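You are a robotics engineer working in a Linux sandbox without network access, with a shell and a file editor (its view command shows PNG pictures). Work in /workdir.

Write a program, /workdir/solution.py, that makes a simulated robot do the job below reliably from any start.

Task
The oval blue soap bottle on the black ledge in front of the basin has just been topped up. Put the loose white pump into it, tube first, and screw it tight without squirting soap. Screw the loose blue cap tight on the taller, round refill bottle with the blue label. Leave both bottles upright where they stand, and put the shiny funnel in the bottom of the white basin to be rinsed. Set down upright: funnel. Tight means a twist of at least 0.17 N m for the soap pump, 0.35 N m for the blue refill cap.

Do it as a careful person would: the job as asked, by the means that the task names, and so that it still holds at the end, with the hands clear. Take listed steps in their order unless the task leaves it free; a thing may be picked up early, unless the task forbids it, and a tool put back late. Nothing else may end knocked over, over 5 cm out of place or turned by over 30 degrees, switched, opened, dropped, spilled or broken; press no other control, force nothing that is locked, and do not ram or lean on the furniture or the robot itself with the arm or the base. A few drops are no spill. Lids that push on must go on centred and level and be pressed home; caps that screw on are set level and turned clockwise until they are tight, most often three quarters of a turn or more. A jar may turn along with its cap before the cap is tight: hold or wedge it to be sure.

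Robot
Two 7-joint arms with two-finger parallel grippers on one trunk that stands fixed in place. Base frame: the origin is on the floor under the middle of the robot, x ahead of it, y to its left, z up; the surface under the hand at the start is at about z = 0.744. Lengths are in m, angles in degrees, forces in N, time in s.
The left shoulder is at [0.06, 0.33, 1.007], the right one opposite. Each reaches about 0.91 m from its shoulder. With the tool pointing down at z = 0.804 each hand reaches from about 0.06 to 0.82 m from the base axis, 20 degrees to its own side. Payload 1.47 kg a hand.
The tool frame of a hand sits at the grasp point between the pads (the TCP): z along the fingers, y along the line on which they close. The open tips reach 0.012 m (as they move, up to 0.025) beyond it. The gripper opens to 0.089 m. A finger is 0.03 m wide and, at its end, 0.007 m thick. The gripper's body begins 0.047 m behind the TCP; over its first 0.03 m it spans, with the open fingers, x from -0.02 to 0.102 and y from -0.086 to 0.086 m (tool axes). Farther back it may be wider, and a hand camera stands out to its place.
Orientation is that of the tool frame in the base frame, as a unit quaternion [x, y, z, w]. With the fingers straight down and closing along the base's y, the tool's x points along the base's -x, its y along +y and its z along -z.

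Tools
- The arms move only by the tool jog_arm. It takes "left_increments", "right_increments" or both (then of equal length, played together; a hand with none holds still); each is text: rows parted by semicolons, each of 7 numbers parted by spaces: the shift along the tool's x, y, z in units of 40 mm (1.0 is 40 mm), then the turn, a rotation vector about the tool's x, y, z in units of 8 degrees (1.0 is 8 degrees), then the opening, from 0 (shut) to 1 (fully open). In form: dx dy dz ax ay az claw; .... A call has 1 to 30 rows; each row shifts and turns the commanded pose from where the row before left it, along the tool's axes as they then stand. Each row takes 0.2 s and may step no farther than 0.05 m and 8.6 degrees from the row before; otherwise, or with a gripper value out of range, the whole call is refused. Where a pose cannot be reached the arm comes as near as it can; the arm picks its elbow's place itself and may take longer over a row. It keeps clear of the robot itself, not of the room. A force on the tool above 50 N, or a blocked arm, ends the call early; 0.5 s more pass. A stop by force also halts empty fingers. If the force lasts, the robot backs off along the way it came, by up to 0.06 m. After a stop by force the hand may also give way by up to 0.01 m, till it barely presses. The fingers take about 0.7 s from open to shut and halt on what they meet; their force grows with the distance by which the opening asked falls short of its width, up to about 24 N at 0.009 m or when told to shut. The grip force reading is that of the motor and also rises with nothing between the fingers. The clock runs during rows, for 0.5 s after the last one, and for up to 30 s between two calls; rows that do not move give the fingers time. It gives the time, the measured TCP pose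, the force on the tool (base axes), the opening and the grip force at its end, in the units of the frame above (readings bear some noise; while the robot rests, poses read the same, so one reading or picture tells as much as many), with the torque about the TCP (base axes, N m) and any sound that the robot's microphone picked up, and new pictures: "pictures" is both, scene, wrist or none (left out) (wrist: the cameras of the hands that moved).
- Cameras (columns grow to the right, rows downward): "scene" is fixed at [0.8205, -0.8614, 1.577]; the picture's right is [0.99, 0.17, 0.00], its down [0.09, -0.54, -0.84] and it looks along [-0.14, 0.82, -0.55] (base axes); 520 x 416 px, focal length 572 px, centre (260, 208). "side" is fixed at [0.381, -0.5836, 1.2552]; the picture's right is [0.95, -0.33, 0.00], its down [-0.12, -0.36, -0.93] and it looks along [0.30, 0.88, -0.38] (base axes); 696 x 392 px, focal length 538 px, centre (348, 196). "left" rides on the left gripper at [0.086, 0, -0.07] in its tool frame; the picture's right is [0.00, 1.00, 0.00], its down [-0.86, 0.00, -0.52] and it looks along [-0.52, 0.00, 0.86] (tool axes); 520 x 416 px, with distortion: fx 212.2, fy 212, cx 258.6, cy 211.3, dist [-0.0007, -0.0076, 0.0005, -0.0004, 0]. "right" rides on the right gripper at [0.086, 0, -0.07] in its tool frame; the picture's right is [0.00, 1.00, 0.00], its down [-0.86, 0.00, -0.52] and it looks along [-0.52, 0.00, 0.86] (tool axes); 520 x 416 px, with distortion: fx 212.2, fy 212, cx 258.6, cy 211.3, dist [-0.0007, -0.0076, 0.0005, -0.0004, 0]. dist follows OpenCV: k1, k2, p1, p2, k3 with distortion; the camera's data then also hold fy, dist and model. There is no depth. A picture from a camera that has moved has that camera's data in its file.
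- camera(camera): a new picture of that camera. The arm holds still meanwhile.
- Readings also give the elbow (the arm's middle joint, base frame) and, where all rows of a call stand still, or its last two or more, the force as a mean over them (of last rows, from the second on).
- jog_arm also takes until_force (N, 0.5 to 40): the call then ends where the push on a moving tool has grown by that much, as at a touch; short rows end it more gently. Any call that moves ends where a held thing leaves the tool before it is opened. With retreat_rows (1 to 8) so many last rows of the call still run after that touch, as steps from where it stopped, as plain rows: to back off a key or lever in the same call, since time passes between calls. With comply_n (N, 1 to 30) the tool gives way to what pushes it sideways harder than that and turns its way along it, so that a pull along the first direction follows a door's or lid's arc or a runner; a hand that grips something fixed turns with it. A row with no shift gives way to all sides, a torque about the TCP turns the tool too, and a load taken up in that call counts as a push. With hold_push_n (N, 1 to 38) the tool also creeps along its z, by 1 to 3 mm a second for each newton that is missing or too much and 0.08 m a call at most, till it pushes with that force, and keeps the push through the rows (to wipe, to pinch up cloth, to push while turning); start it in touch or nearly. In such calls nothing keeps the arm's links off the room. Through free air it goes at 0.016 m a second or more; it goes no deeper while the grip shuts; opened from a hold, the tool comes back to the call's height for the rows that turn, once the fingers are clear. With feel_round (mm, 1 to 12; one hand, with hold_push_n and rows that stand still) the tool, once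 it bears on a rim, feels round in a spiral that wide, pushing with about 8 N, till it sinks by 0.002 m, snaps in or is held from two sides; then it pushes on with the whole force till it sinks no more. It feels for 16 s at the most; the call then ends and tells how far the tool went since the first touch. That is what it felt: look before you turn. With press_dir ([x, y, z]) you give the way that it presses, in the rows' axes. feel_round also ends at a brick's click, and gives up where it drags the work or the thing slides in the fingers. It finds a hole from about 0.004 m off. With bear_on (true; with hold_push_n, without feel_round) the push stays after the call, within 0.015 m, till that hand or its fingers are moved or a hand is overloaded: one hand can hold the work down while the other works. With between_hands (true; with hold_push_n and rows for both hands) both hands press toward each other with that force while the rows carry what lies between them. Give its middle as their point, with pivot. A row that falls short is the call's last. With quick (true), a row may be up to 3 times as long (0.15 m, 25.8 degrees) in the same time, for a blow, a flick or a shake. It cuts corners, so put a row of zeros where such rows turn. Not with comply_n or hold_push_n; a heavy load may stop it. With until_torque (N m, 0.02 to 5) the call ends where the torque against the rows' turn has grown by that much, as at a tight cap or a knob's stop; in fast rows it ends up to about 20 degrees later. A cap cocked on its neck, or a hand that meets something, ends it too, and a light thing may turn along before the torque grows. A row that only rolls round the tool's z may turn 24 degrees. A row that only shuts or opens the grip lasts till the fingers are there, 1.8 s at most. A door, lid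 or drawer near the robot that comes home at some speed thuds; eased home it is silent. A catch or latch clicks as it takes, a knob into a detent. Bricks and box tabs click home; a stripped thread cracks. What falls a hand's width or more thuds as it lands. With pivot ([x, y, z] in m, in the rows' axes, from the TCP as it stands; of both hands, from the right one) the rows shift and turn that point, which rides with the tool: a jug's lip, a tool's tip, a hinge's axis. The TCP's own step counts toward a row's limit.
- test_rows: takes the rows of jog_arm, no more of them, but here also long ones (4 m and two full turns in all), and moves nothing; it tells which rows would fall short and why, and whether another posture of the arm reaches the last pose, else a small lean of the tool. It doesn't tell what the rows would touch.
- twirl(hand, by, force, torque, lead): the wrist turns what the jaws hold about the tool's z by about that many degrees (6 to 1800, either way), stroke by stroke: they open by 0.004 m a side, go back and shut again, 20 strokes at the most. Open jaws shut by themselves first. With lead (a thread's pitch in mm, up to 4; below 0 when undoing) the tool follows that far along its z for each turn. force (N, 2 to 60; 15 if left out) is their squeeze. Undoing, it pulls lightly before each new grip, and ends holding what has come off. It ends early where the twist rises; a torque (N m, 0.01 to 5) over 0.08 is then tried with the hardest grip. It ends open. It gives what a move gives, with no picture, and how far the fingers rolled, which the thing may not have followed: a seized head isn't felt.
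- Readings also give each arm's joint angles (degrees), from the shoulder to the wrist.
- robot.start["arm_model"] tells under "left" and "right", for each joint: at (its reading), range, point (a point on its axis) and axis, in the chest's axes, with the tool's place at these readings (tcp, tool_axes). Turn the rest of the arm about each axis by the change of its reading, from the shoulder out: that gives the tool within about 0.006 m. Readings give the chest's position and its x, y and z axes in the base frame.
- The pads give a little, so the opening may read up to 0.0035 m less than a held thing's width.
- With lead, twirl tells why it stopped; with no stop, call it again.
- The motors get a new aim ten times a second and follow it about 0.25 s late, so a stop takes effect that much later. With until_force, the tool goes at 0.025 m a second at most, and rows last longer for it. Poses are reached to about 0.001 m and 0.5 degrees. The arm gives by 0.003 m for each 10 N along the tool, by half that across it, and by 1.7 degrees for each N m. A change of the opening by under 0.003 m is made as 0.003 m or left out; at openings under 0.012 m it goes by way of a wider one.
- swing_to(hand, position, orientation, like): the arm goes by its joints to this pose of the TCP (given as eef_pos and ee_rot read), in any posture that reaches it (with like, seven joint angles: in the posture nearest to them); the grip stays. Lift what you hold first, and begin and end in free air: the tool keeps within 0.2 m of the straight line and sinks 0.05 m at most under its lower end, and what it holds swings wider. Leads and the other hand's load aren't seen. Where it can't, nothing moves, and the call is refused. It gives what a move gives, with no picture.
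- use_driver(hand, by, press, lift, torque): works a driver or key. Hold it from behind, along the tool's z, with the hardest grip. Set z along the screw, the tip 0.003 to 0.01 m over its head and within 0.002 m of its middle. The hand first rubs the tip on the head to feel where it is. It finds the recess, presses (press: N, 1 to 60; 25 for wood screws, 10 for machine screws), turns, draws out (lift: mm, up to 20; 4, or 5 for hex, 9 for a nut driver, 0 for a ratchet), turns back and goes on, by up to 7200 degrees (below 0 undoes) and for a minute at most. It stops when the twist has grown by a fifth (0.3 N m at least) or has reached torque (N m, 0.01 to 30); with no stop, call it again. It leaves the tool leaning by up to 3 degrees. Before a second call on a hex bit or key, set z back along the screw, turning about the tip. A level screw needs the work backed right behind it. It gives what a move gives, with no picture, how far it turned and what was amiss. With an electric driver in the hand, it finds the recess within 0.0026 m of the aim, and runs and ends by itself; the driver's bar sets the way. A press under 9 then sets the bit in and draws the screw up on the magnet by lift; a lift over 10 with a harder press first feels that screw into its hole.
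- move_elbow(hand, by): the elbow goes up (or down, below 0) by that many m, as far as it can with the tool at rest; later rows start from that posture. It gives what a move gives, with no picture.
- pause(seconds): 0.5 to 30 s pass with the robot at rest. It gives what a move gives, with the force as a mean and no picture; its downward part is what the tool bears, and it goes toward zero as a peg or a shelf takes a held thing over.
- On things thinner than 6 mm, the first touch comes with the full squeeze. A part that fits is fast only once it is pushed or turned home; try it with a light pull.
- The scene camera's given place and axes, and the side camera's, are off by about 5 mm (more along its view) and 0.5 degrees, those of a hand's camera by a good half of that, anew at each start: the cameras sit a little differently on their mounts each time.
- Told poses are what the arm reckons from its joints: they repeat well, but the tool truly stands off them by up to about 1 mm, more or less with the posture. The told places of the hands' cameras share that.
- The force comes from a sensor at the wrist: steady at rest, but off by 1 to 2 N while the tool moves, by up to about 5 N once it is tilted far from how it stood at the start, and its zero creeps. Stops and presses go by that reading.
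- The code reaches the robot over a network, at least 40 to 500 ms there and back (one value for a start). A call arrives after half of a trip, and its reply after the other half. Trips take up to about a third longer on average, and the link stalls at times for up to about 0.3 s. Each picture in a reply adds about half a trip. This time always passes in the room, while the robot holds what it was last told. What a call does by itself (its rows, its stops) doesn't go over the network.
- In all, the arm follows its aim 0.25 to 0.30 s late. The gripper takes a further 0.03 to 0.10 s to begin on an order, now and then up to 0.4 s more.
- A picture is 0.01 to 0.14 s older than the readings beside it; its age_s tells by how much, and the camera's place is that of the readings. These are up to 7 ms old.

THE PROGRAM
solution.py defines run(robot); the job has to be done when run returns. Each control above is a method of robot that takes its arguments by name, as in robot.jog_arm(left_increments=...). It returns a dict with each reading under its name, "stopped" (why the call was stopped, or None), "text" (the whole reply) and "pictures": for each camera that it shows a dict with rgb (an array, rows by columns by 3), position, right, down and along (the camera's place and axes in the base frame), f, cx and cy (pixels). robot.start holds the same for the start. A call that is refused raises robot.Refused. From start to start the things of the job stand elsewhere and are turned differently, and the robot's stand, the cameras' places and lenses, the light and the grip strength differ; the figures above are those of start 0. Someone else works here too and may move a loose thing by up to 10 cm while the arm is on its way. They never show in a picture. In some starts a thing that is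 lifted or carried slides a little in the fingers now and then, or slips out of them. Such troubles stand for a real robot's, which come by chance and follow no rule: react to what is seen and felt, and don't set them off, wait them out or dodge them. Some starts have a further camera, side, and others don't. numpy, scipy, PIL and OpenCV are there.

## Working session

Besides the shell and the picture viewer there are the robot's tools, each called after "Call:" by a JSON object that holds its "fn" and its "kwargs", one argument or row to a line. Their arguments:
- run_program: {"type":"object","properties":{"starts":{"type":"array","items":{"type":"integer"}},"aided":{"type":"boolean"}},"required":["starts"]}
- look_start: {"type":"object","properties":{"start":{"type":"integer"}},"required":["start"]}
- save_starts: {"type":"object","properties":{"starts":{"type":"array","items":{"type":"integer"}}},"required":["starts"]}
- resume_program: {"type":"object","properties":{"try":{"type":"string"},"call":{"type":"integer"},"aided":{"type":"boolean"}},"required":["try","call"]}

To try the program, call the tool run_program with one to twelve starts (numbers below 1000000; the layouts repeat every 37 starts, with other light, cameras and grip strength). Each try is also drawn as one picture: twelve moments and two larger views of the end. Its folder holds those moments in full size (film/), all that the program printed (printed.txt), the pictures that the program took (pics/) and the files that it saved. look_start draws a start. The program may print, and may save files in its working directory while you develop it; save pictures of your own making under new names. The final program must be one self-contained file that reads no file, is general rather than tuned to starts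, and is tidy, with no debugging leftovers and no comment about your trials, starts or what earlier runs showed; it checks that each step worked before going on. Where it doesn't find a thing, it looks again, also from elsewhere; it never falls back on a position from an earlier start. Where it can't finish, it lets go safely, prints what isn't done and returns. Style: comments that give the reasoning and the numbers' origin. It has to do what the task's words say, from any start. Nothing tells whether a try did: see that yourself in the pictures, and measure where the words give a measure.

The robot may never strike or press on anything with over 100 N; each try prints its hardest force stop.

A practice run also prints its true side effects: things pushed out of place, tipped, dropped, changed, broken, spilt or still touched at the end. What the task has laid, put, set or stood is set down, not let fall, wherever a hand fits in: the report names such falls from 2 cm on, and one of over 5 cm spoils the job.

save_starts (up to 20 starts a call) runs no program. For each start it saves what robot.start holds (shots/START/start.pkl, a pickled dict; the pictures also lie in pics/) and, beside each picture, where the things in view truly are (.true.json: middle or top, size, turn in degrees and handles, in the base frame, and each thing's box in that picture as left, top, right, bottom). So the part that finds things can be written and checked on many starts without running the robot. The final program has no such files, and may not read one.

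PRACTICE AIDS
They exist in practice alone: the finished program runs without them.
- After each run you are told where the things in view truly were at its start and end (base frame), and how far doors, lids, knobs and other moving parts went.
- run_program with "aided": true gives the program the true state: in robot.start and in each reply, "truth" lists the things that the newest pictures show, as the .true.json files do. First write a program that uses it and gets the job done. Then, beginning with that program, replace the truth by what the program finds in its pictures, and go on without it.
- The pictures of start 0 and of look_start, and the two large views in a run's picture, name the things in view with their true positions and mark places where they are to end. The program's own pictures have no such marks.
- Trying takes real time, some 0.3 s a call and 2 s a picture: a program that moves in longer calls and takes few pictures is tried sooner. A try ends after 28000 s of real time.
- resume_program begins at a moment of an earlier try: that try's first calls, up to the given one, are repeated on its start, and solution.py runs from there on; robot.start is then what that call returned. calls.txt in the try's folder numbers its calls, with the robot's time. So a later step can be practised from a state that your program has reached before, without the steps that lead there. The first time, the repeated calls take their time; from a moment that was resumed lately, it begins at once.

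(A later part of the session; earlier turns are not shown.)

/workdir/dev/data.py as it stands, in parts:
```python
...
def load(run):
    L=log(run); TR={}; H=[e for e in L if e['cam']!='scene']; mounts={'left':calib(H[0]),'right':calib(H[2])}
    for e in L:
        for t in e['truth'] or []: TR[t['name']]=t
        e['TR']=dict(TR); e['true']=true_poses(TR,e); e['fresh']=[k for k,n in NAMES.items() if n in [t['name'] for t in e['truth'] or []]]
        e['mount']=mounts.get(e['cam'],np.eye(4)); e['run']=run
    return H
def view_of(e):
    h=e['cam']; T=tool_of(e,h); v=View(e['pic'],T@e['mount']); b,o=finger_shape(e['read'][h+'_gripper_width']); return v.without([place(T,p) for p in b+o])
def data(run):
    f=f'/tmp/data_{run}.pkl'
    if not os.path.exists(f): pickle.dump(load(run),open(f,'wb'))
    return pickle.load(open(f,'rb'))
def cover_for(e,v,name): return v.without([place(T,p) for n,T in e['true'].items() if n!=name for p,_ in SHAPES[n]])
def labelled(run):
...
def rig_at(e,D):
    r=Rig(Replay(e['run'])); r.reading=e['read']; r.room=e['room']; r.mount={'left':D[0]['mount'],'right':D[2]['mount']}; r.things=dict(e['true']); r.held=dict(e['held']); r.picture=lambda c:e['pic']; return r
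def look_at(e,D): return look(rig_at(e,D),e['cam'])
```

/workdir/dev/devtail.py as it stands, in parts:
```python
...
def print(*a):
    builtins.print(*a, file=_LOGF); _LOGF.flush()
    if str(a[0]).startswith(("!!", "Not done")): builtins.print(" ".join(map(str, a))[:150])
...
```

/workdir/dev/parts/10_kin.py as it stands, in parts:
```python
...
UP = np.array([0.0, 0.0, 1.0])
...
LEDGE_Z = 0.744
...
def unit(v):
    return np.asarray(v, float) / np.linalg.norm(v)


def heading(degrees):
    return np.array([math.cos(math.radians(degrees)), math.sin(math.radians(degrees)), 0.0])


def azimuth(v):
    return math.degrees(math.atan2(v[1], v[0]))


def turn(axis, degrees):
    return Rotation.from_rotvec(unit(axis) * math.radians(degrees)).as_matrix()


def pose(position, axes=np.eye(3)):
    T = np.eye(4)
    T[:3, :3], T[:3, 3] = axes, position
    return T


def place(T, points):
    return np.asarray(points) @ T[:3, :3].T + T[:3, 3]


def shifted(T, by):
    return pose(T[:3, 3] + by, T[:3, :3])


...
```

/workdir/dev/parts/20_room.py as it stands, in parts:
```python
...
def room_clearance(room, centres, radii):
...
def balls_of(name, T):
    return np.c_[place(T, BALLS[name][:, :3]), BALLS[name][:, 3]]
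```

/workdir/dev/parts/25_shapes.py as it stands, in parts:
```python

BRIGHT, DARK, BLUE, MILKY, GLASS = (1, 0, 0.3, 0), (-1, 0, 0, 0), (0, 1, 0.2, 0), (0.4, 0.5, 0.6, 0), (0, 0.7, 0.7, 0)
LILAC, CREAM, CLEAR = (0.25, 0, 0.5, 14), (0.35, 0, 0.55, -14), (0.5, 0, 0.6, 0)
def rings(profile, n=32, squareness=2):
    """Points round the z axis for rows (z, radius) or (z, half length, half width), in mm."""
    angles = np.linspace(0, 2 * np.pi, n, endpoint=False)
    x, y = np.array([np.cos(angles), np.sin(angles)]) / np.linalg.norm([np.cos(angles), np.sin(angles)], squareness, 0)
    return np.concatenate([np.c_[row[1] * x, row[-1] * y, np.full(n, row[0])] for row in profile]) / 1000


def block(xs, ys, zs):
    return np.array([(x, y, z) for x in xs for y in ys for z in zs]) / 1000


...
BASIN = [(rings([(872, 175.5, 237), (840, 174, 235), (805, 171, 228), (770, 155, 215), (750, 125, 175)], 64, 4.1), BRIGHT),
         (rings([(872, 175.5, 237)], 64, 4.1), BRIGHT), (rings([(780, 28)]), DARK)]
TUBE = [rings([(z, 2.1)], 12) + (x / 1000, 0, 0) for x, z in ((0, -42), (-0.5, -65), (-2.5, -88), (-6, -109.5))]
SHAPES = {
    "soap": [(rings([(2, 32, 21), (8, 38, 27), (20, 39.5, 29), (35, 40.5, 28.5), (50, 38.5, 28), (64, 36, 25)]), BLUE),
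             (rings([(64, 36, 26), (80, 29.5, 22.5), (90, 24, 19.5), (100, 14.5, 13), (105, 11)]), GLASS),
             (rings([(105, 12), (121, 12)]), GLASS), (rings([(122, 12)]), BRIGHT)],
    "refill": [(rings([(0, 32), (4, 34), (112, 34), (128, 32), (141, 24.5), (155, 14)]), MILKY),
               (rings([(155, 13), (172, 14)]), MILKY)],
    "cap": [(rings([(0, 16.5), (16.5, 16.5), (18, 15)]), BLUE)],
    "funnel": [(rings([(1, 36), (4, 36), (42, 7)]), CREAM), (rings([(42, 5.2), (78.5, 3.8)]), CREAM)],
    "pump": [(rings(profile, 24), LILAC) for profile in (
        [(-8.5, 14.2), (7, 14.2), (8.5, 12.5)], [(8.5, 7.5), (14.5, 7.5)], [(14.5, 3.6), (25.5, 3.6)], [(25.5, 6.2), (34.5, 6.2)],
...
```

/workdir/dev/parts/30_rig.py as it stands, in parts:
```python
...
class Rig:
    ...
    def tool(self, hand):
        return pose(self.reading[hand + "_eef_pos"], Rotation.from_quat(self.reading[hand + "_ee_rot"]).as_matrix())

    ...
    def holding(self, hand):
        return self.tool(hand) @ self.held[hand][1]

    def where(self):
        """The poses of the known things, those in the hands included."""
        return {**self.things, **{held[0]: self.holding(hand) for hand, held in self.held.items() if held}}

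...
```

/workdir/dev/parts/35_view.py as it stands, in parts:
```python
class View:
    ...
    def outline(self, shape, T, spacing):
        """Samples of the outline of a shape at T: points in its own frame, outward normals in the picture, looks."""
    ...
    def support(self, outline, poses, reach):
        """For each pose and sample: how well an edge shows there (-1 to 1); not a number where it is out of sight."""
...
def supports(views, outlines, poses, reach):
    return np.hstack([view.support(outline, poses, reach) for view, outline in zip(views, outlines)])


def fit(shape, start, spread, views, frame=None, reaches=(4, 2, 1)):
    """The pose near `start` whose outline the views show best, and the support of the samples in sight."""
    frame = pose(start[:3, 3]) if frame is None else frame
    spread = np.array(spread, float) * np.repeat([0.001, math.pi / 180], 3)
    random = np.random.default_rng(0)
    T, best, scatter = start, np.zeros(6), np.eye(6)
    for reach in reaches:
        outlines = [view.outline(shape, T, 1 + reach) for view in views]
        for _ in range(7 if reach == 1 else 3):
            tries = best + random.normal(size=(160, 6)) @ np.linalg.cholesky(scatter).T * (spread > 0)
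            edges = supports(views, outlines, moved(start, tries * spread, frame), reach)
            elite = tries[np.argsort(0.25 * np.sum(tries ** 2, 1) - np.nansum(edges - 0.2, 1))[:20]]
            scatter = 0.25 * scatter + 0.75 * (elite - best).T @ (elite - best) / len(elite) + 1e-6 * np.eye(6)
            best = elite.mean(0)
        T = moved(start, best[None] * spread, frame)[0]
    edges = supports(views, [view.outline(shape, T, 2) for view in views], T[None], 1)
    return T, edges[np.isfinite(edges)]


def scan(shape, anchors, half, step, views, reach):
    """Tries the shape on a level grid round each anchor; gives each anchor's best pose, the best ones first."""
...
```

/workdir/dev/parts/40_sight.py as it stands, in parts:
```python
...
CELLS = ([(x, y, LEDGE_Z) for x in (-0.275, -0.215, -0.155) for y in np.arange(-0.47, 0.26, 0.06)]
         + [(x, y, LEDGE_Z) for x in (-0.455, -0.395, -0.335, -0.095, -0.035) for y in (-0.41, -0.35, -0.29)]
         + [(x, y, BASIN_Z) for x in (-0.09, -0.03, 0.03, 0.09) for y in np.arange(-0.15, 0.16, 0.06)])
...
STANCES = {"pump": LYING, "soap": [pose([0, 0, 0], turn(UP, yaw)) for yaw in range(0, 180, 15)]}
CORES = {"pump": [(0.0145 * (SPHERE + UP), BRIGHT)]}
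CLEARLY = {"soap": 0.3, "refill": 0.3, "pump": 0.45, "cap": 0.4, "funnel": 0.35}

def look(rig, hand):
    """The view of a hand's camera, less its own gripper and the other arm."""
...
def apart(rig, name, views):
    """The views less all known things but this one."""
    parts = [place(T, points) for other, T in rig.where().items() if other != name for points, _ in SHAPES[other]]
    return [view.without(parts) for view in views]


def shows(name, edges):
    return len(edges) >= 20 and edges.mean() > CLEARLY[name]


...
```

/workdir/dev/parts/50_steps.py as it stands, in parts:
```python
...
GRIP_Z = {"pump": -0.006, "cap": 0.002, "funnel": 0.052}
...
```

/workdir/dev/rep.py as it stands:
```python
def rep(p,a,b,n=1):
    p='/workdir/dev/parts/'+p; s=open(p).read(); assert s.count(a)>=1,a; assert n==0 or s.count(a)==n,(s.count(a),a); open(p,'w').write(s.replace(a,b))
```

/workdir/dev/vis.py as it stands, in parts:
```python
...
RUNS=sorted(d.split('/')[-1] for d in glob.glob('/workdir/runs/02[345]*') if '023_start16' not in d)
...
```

View /tmp/m.png

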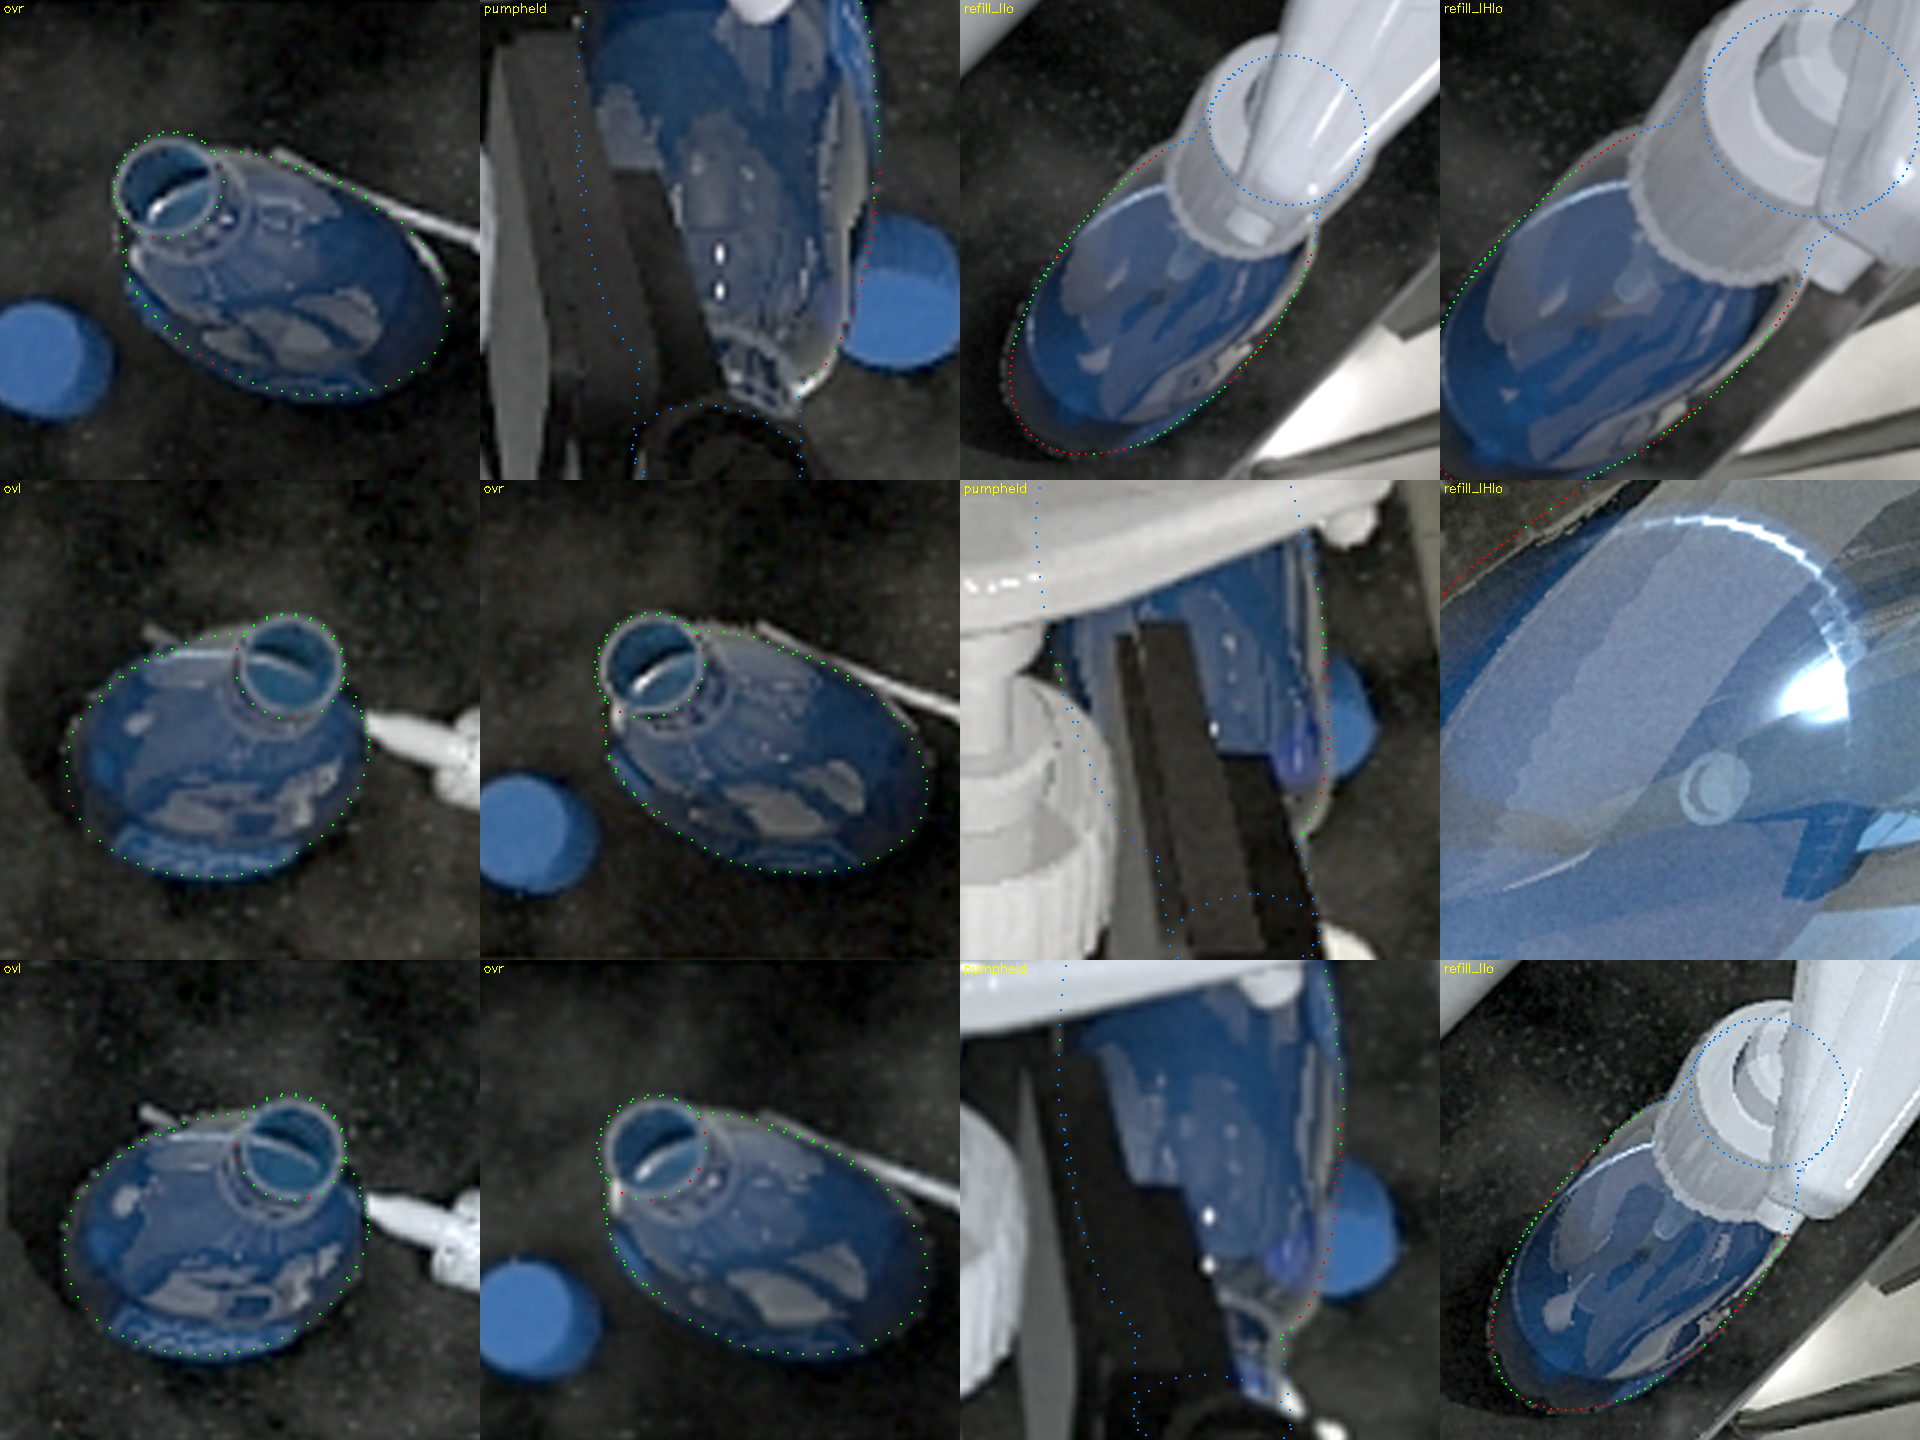

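```bash
cd /workdir; cat > /tmp/t16.py <<'E'
exec(open('dev/data.py').read())
S=[]
for r in RUNS:
    D=labelled(r); T=D[3]['true']['soap']
    def V(e):
        v=view_of(e); v.looks={k:v.looks[k] for k in (1,2)}; return v
    ins=[e for e in D if e['lab'] in('pump96','pump97')][0]; pre=[e for e in D if e['lab']=='soappre'][0]
    S.append((T,V(D[1]),V(D[3]),cover_for(ins,V(ins),'soap'),ins['true']['soap'],cover_for(pre,V(pre),'soap'),pre['true']['soap']))
def shape(sq,dl,dw,blue,glass):
    return [(rings([(z,a+dl,b+dw) for z,a,b in [(2, 32, 21), (8, 38, 27), (20, 39.5, 29), (35, 40.5, 28.5), (50, 38.5, 28), (64, 36, 25)]],32,sq), blue),
             (rings([(64, 36, 26), (80, 29.5, 22.5), (90, 24, 19.5), (100, 14.5, 13), (105, 11)]), glass),
             (rings([(105, 12), (121, 12)]), GLASS), (rings([(122, 12)]), BRIGHT)]
for a in eval(sys.argv[1]):
    sh=shape(*a); R=[]
    for T,l,r,i,Ti,p,Tp in S:
        o=[]
        for vs,T0 in (([l,r],T),([l],T),([r],T),([i],Ti),([p],Tp)):
            F,ed=fit(sh,T0@pose([0,0,0],turn(UP,6)),[3,3,0,0,0,12],vs,reaches=(2,2,1)); o.append([azimuth((T0[:3,:3].T@F[:3,:3])[:,0]),np.linalg.norm((F-T0)[:3,3])*1000,ed.mean()])
        R.append(o)
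    R=np.array(R); print(a,'\n   yaw',R[...,0].mean(0).round(1),R[...,0].std(0).round(1),'pos',R[...,1].mean(0).round(1),'sup',R[...,2].min(0),flush=True)
E
python /tmp/t16.py "[(2,0,0,BLUE,GLASS),(2,0,0,(0,1.5,0,0),GLASS),(2,-1,1,(0,1.5,0,0),GLASS),(2.2,-1,0,(0,1.5,0,0),GLASS),(2,-2,0,(0,1.5,0,0),GLASS)]" > /tmp/o1.txt 2>&1 & python /tmp/t16.py "[(2,0,1,BLUE,GLASS),(2,1,1,(0.5,1,0.5,0),GLASS),(2,0,0,(0,1.5,0,0),(0,1,.3,0)),(2.2,-2,0,(0,1,0,0),(.3,.5,.5,0)),(2,-2,1,(0,1,0,0),(.3,.5,.5,0))]" > /tmp/o2.txt 2>&1; wait; cut -c1-170 /tmp/o1.txt /tmp/o2.txt
```

```text
(2, 0, 0, (0, 1, 0.2, 0), (0, 0.7, 0.7, 0)) 
   yaw [ 0.1 -4.6  2.8  1.6 -7.3] [2.8 3.  4.3 5.9 6.6] pos [0.9 0.9 1.2 0.9 1.7] sup [0.42 0.44 0.41 0.44 0.31]
(2, 0, 0, (0, 1.5, 0, 0), (0, 0.7, 0.7, 0)) 
   yaw [ 1.  -3.5  2.5  1.7 -4.7] [2.6 3.4 1.1 6.6 5.7] pos [1.  0.9 1.3 1.  1.5] sup [0.42 0.45 0.42 0.45 0.36]
(2, -1, 1, (0, 1.5, 0, 0), (0, 0.7, 0.7, 0)) 
   yaw [ 0.1 -4.2  1.5  2.  -4.5] [2.3 2.9 1.9 5.2 6.7] pos [1.  1.  1.3 0.9 1.4] sup [0.43 0.46 0.43 0.45 0.38]
(2.2, -1, 0, (0, 1.5, 0, 0), (0, 0.7, 0.7, 0)) 
   yaw [-0.4 -3.9  0.3  0.2 -1.6] [2.7 3.1 2.1 5.4 5.6] pos [1.  1.  1.3 1.  1.3] sup [0.43 0.46 0.43 0.46 0.37]
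(2, -2, 0, (0, 1.5, 0, 0), (0, 0.7, 0.7, 0)) 
   yaw [-0.9 -9.5  3.9  2.  -1.2] [2.  2.8 1.2 5.8 7.8] pos [1.  1.  1.3 0.9 2. ] sup [0.41 0.45 0.42 0.45 0.37]
(2, 0, 1, (0, 1, 0.2, 0), (0, 0.7, 0.7, 0)) 
   yaw [ 0.7 -3.   2.7 -0.3 -5.9] [3.3 2.1 5.8 5.6 6.8] pos [0.9 0.9 1.3 0.9 1.5] sup [0.42 0.44 0.41 0.44 0.34]
(2, 1, 1, (0.5, 1, 0.5, 0), (0, 0.7, 0.7, 0)) 
   yaw [ 0.7 -2.7  9.8 -4.5 -0.7] [ 3.7  1.5  5.2  8.6 12.8] pos [0.8 0.9 1.4 1.  2.7] sup [0.48 0.51 0.47 0.47 0.37]
(2, 0, 0, (0, 1.5, 0, 0), (0, 1, 0.3, 0)) 
   yaw [ 1.1 -0.6  1.9  1.5 -7.5] [1.9 3.8 1.4 5.3 6.6] pos [1.  0.9 1.4 0.9 1.3] sup [0.42 0.44 0.41 0.44 0.34]
(2.2, -2, 0, (0, 1, 0, 0), (0.3, 0.5, 0.5, 0)) 
   yaw [-0.6 -8.6  4.   3.5  0.7] [3.  1.8 3.3 8.3 4. ] pos [1.  1.  1.3 0.9 1.7] sup [0.37 0.41 0.38 0.43 0.31]
(2, -2, 1, (0, 1, 0, 0), (0.3, 0.5, 0.5, 0)) 
   yaw [-1.  -9.7  5.   2.4  0.8] [3.  2.3 2.3 9.8 6.4] pos [1.  1.  1.3 1.  1.7] sup [0.37 0.41 0.38 0.45 0.31]
```

```bash
cd /workdir; python - <<'E'
import sys; sys.path.insert(0,'dev')
from rep import rep
rep('25_shapes.py',"(0, 1, 0.2, 0), (0.4, 0.5, 0.6, 0), (0, 0.7, 0.7, 0)","(0, 1.5, 0, 0), (0.4, 0.5, 0.6, 0), (0, 1, 0.3, 0)")
rep('25_shapes.py',"[(2, 32, 21), (8, 38, 27), (20, 39.5, 29), (35, 40.5, 28.5), (50, 38.5, 28), (64, 36, 25)])","[(2, 31.5, 21.5), (8, 37.5, 27.5), (20, 39, 29.5), (35, 40, 29), (50, 38, 28.5), (64, 35.5, 25.5)], 32, 2.1)")
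E
cat > /tmp/t5.py <<'E'
exec(open('dev/data.py').read())
name='refill'
P=[[[0,32],[4,34],[60,34],[112,34],[120,33.5],[128,32],[135,28.5],[141,24.5],[148,19],[155,14]],[[155,13],[172,13]]]
S=[]
for r in RUNS:
    D=labelled(r)
    for lab in ('refillpre','refill_r','refill_lHhi','ovl'):
        e=[e for e in D if e['lab']==lab][0]; v=cover_for(e,look_at(e,D),name); v.looks={k:v.looks[k] for k in (1,2)}; S.append((lab,v,e['true'][name]))
def shape(): return [(rings(p),MILKY) for p in P]
def refit_all():
    global F
    F=[fit(shape(),T,(2,2,0,0,0,0),[v],reaches=(2,1))[0] for l,v,T in S]; E=[]
    for (l,v,T),G in zip(S,F):
        d=(G-T)[:3,3]*1000; a=unit((T[:3,3]-v.camera[:3,3])*[1,1,0]); b=np.cross(UP,a); E.append([d@a,d@b])
        if l.startswith('refillpre') or l=='refill_r': G[:3,3]-=(d@a)*a/1000
        else: G[:]=T
    E=np.reshape(E,(-1,4,2)); print(E.mean(0).ravel(),E.std(0).ravel())
def score():
    sh=shape(); return np.mean([np.nanmean(v.support(v.outline(sh,T,3),T[None],1)) for (l,v,_),T in zip(S,F)])
for step in (0.5,0.25):
    refit_all(); best=score()
    for p in P:
        for row in p:
            for k in range(2):
                if k==0 and row is not P[-1][-1] and row is not P[0][0]: continue
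                for d in (step,-step):
                    ok=False
                    while True:
                        row[k]+=d; s=score()
                        if s>best+2e-4: best=s; ok=True
                        else: row[k]-=d; break
                    if ok: break
    print(round(best,3),P,flush=True)
refit_all()
E
python /tmp/t5.py | cut -c1-220
```

```text
[-0.84 -0.1   1.74 -0.12 -0.25 -0.16 -0.59 -0.46] [0.62 0.51 0.6  0.48 0.75 0.77 1.32 1.01]
0.447 [[[-1.0, 32.0], [4, 34.5], [60, 34.0], [112, 33.5], [120, 33.5], [128, 31.0], [135, 28.5], [141, 24.0], [148, 19.0], [155, 13.5]], [[155, 13.0], [171.5, 13.0]]]
[-0.38 -0.04  1.19 -0.01 -0.1  -0.25  0.04 -0.48] [0.64 0.54 0.54 0.51 0.72 0.78 1.44 1.02]
0.449 [[[-1.0, 32.0], [4, 34.5], [60, 34.0], [112, 33.5], [120, 33.5], [128, 30.75], [135, 28.25], [141, 24.0], [148, 19.0], [155, 13.25]], [[155, 13.0], [171.5, 13.0]]]
[-0.37 -0.03  1.17  0.04 -0.05 -0.26  0.14 -0.49] [0.64 0.54 0.55 0.51 0.66 0.79 1.32 1.01]
```

```bash
cd /workdir; cp -r dev/parts dev/parts_aided_backup; python - <<'E'
import sys; sys.path.insert(0,'dev')
from rep import rep
rep('25_shapes.py',"[(0, 32), (4, 34), (112, 34), (128, 32), (141, 24.5), (155, 14)]","[(-1, 32), (4, 34.3), (120, 33.1), (128, 30.7), (135, 28), (141, 24), (155, 13.2)]")
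rep('25_shapes.py',"[(155, 13), (172, 14)]","[(155, 13), (171.5, 13)]")
s=open('dev/parts/25_shapes.py').read()
a=s.index('TUBE = [')
b=s.index('SHAPES = {'); c=s.index('    "pump": [')
s=s[:a]+'''PUMP_TOP = [(part, LILAC) for part in (
    rings([(-8.5, 14.2), (7, 14.2), (8.5, 12.5)]), rings([(8.5, 7.5), (14.5, 7.5)]), rings([(14.5, 3.6), (25.5, 3.6)]),
    rings([(25.5, 6.2), (34.5, 6.2)]), block((6, 35), (-2, 2), (31.5, 35)),
    np.r_[rings([(35, 10.5), (40, 10.5), (41.5, 8)]), block((35,), (-4, 4), (34, 39))])]
CHAMBER = [(rings([(-8.5, 6), (-24, 6), (-27, 3.5)]), LILAC), (rings([(-27, 3.5), (-42, 3.3)]), LILAC)]
TUBE = [rings([(z, 2.1)], 12) + (x / 1000, 0, 0) for x, z in ((0, -42), (-0.5, -65), (-2.5, -88), (-6, -109.5))]
'''+s[b:c]+'''    "pump": PUMP_TOP + CHAMBER + [(np.r_[a, b], CLEAR) for a, b in zip(TUBE, TUBE[1:])],
}
'''
open('dev/parts/25_shapes.py','w').write(s)
s=open('dev/parts/40_sight.py').read()
s=s[:s.index('def shows')]+'''def find_basin(rig, views):
    """Places the room by the basin's outline; tells whether it showed."""
    if rig.room is None:
        grid = [pose([x, y, 0]) for x in np.arange(0.55, 1.2, 0.1) for y in np.arange(-0.2, 0.6, 0.1)]
        room, edges = fit(BASIN, scan(BASIN, grid, 0.05, 0.01, views, 4)[0], (8, 8, 0, 0, 0, 1), views, reaches=(8, 4))
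    else:
        room, edges = fit(BASIN, rig.room, (10, 10, 0, 0, 0, 1), views, reaches=(8, 4, 2, 1))
    print("basin", room[:2, 3], azimuth(room[:3, 0]), edges.mean(), len(edges))
    if len(edges) > 100 and edges.mean() > 0.3:
        rig.room = room
        return True
    return False


def free_spot(rig, name, T):
    balls = balls_of(name, T)
    others = [balls_of(other, P) for other, P in rig.where().items() if other != name]
    room = room_clearance(rig.room, balls[:, :3], np.minimum(balls[:, 3], balls[:, 2] - LEDGE_Z)).min()
    return room > -0.015 and all((cdist(balls[:, :3], near[:, :3]) - balls[:, 3:] - near[:, 3]).min() > -0.01 for near in others)


def find(rig, name, views):
    """Searches the ledge, the counter and the basin for a thing; tells whether it showed."""
    views, shape, found = apart(rig, name, views), SHAPES[name], []
    for spot in scan(CORES.get(name, shape), [rig.room @ pose(cell) for cell in CELLS], 0.03, 0.004, views, 3)[:8]:
        T = scan(shape, [spot @ stance for stance in STANCES.get(name, [np.eye(4)])], 0.008, 0.002, views, 2)[0]
        T, edges = fit(shape, T, (4, 4, 0, 0, 0, 12 * (name in STANCES)), views)
        if len(edges) >= 20 and edges.mean() > CLEARLY[name] and free_spot(rig, name, T):
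            found.append((np.sum(edges - 0.2), T))
    if found:
        rig.things[name] = max(found, key=lambda entry: entry[0])[1]
    return bool(found)


def confirm(rig, name, views):
    """Refines the place of a thing that stands or lies about where it was; forgets it if it is seen to be gone."""
    views, shape = apart(rig, name, views), SHAPES[name]
    T = scan(shape, [rig.things[name]], 0.01, 0.002, views, 3)[0]
    T, edges = fit(shape, T, (3, 3, 0, 0, 0, 3 * (name == "pump")), views)
    print("confirm", name, np.round(edges.mean(), 2), len(edges))
    if len(edges) >= 20 and edges.mean() < STILL_THERE[name]:
        del rig.things[name]
    elif len(edges) >= 30:
        rig.things[name] = T
    return name in rig.things


def check_held(rig, hand, others=()):
    """Measures how the held thing sits in the fingers; gives the views taken."""
    name, start, T = rig.held[hand][0], rig.holding(hand), rig.tool(hand)
    views = [look(rig, hand)] + [look(rig, other) for other in others]
    slide = (3, 0.5, 4, 4 if name == "pump" else 0.5, 3 if name == "pump" or others else 1, 0.5)
    seen, edges = fit(SHAPES[name], start, slide, apart(rig, name, views), pose(place(start, GRIP_Z[name] * UP), T[:3, :3]))
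    print("held", name, np.round(edges.mean(), 2), len(edges))
    if len(edges) >= 30 and edges.mean() > 0.25:
        rig.held[hand] = (name, np.linalg.inv(T) @ seen)
    return views


def check_top(rig, top, bottle, views):
    """Measures the top on its bottle, with the nozzle's direction; tells whether it showed there."""
    shape = PUMP_TOP if top == "pump" else SHAPES[top]
    level = pose(axis_of(rig, bottle, rig.things[top][2, 3]))
    turns = [level @ pose([0, 0, 0], turn(UP, a)) for a in (range(0, 360, 10) if top == "pump" else [0])]
    T, edges = fit(shape, scan(shape, turns, 0.004, 0.002, views, 3)[0], (2, 2, 4, 3, 3, 5), views)
    print("top", top, np.round(edges.mean(), 2), len(edges))
    if len(edges) < 30 or edges.mean() < 0.3:
        return False
    if tilt(T) < 5:
        T = fit(shape, pose(T[:3, 3], turn(UP, azimuth(T[:3, 0]))), (1, 1, 0, 0, 0, 2), views[:1], reaches=(2, 1))[0]
    rig.things[top] = T
    return True
'''
s=s.replace('''CLEARLY = {"soap": 0.3, "refill": 0.3, "pump": 0.45, "cap": 0.4, "funnel": 0.35}''','''CLEARLY = {"soap": 0.36, "refill": 0.45, "pump": 0.5, "cap": 0.4, "funnel": 0.45}
STILL_THERE = {"soap": 0.22, "refill": 0.22, "pump": 0.45, "cap": 0.35, "funnel": 0.35}''')
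open('dev/parts/40_sight.py','w').write(s)
rep('10_kin.py','''def turn(axis''','''def tilt(T):
    return math.degrees(math.acos(min(1, T[2, 2])))


def turn(axis''')
rep('35_view.py','''    edges = supports(views, [view.outline(shape, T, 2) for view in views], T[None], 1)
''','''    edges = supports(views, [view.outline(shape, T, 1 + reach) for view in views], T[None], reach)
''')
E
cat > /tmp/t17.py <<'E'
exec(open('dev/data.py').read())
_p=print
def print(*a): OUT.append(a)
import collections
R=collections.defaultdict(list); rng=np.random.default_rng(0)
for run in RUNS[int(sys.argv[1])::2]:
    D=labelled(run)
    for i,e in enumerate(D):
        lab=e['lab']; OUT=[]
        for name,labs in dict(soap=('pump9','pump8','pump1','soappre','soap_r'),refill=('refillpre','refill_r'),cap=('refill_llo',),pump=('pickpump',),funnel=('funnel_l','funnel_lB')).items():
            if (lab in labs or name=='soap' and lab.startswith(labs)) and name in e['fresh']:
                r=rig_at(e,D); v=look(r,e['cam']); T=e['true'][name]; r.things[name]=shifted(T,rng.normal(size=3)*[.003,.003,0])
                ok=confirm(r,name,[v]); d=(r.things[name]-T)[:3,3]*1000 if ok else np.zeros(3); s=OUT[-1]
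                r.things[name]=shifted(T,0.045*heading(rng.uniform(0,360))); confirm(r,name,[v]); f=OUT[-1]
                R[name+' '+lab[:5 if lab[4].isdigit() else 20]].append([d[0],d[1],s[2],s[3],f[2] if f[3]>=20 else 0])
        if lab in('soap_l','refill_lhi') and D[i+1]['cam']=='right':
            top,b=('pump','soap') if lab=='soap_l' else ('cap','refill'); r=rig_at(e,D); T=e['true'][top]; r.things[b]=shifted(r.things[b],rng.normal(size=3)*[.0015,.0015,0])
            r.things[top]=shifted(T,rng.normal(size=3)*[0,0,.002]); ok=check_top(r,top,b,[look_at(e,D),look_at(D[i+1],D)]); F=r.things[top]
            R['top '+top].append([*((F-T)[:3,3]*1000),tilt(F)-tilt(T),(azimuth(F[:3,0])-azimuth(T[:3,0])+180)%360-180 if top=='pump' else 0,OUT[-1][2]])
            if tilt(F)>5 or tilt(T)>4: _p(run,e['n'],top,tilt(F),tilt(T),(F-T)[:3,3]*1000)
pickle.dump(dict(R),open('/tmp/R%s.pkl'%sys.argv[1],'wb'))
E
cat >> dev/parts/30_rig.py <<'E'


def axis_of(rig, bottle, z):
    return np.r_[rig.things[bottle][:2, 3], z]
E
python /tmp/t17.py 0 > /tmp/o1.txt 2>&1 & python /tmp/t17.py 1 > /tmp/o2.txt 2>&1; wait; grep -v Warn /tmp/o1.txt /tmp/o2.txt | cut -c1-170; cat > /tmp/showR.py <<'E'
import pickle,numpy as np
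np.set_printoptions(precision=2,suppress=True,linewidth=200)
A,B=[pickle.load(open('/tmp/R%d.pkl'%i,'rb')) for i in (0,1)]
for k in A:
    x=np.array(A[k]+B.get(k,[]),float); print('%-18s%3d'%(k,len(x)),'mean',np.nanmean(x,0),'sd',np.nanstd(x,0)[:3],'min',np.nanmin(x,0),'max',np.nanmax(x,0))
E
python /tmp/showR.py | sed 's/  */ /g'
```

```text
/tmp/o1.txt:  print("confirm", name, np.round(edges.mean(), 2), len(edges))
/tmp/o1.txt:  ret = ret.dtype.type(ret / rcount)
/tmp/o1.txt:025_start37 90 pump 5.901748955754627 0.0 [ 0.66  1.12 -1.55]
/tmp/o2.txt:  print("confirm", name, np.round(edges.mean(), 2), len(edges))
/tmp/o2.txt:  ret = ret.dtype.type(ret / rcount)
/tmp/o2.txt:024_start3 83 pump 5.830378974064858 0.0 [ 0.12 -0.12 -1.04]
/tmp/o2.txt:025_start38 72 pump 0.0 4.6093637205435805 [-0.77  0.19  1.83]
pump pickpump 44 mean [ -0.02 -0.55 0.72 232.7 0.21] sd [0.55 0.6 0.02] min [ -1.3 -1.92 0.66 196. 0.11] max [ 1.05 0.5 0.79 277. 0.35]
soap pump1 21 mean [ 0.23 -0.2 0.48 71.48 0.1 ] sd [1.17 0.53 0.06] min [-2.11 -1.36 0.4 10. 0. ] max [ 1.7 0.76 0.65 138. 0.22]
soap pump9 67 mean [ 0.48 -0.16 0.49 90.67 0.12] sd [0.82 0.67 0.04] min [-1.99 -1.41 0.43 14. 0. ] max [ 1.65 3.21 0.63 157. 0.34]
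soap pump8 22 mean [-0.16 0.59 0.57 30.18 0.16] sd [1.64 1.74 0.04] min [-5.16 -1.63 0.48 15. 0. ] max [ 2.4 5.44 0.67 58. 0.29]
soap soappre 23 mean [ 0.31 0.16 0.4 225.13 0.1 ] sd [1.2 0.66 0.03] min [ -2.45 -0.81 0.35 206. 0.03] max [ 2.45 1.43 0.47 247. 0.44]
soap soap_r 91 mean [ 1.95 -0.04 0.28 275.93 0.08] sd [3.19 0.55 0.03] min [ -0.88 -1.21 0.21 203. 0.02] max [ 13.62 1.7 0.35 345. 0.19]
top pump 68 mean [-0.27 -0.34 -0.08 0.08 -1.36 0.53] sd [0.61 0.64 0.7 ] min [ -1.58 -1.89 -2.23 -4.61 -176.6 0.33] max [ 1.1 1.12 1.83 5.9 168.36 0.6 ]
refill refillpre 22 mean [ -0.49 -0.49 0.42 296.14 0.13] sd [0.58 0.58 0.03] min [ -1.66 -1.5 0.38 282. 0.06] max [ 0.64 0.83 0.47 314. 0.23]
refill refill_r 76 mean [ 0.24 0.38 0.4 286.33 0.09] sd [0.45 0.58 0.06] min [ -0.63 -0.84 0.25 204. 0. ] max [ 1.34 1.72 0.55 397. 0.37]
cap refill_llo 44 mean [-0.13 -0.24 0.63 71.61 0.05] sd [0.53 0.72 0.03] min [-1.29 -1.91 0.56 55. 0. ] max [ 0.95 1.07 0.69 89. 0.12]
top cap 54 mean [-0.62 -0.3 -0.33 0. 0. 0.58] sd [0.63 0.8 0.44] min [-2.16 -1.79 -1.54 0. 0. 0.48] max [1.34 1.12 0.72 0. 0. 0.63]
funnel funnel_l 49 mean [ 0.09 -0.27 0.7 77.73 0.2 ] sd [0.56 0.88 0.05] min [-1.14 -2.63 0.53 42. 0.11] max [ 1.37 2.28 0.79 153. 0.39]
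funnel funnel_lB 44 mean [-1.07 0.31 0.49 90.36 0.19] sd [0.6 2.24 0.04] min [-2.08 -3.48 0.37 77. 0.11] max [ 0.19 4.43 0.61 106. 0.29]
```

```bash
cd /workdir && wc -l dev/parts/*.py dev/*.py
```

```text
  137 dev/parts/10_kin.py
   60 dev/parts/20_room.py
   45 dev/parts/25_shapes.py
  251 dev/parts/30_rig.py
  117 dev/parts/35_view.py
  111 dev/parts/40_sight.py
  328 dev/parts/50_steps.py
   42 dev/cam.py
   57 dev/data.py
   61 dev/devtail.py
   16 dev/errs.py
   41 dev/lib0.py
   11 dev/logs.py
   19 dev/mont.py
   53 dev/off.py
   52 dev/plan.py
    2 dev/rep.py
   21 dev/run_aided.py
   33 dev/stubs.py
    9 dev/summ.py
   25 dev/vis.py
 1491 total
```

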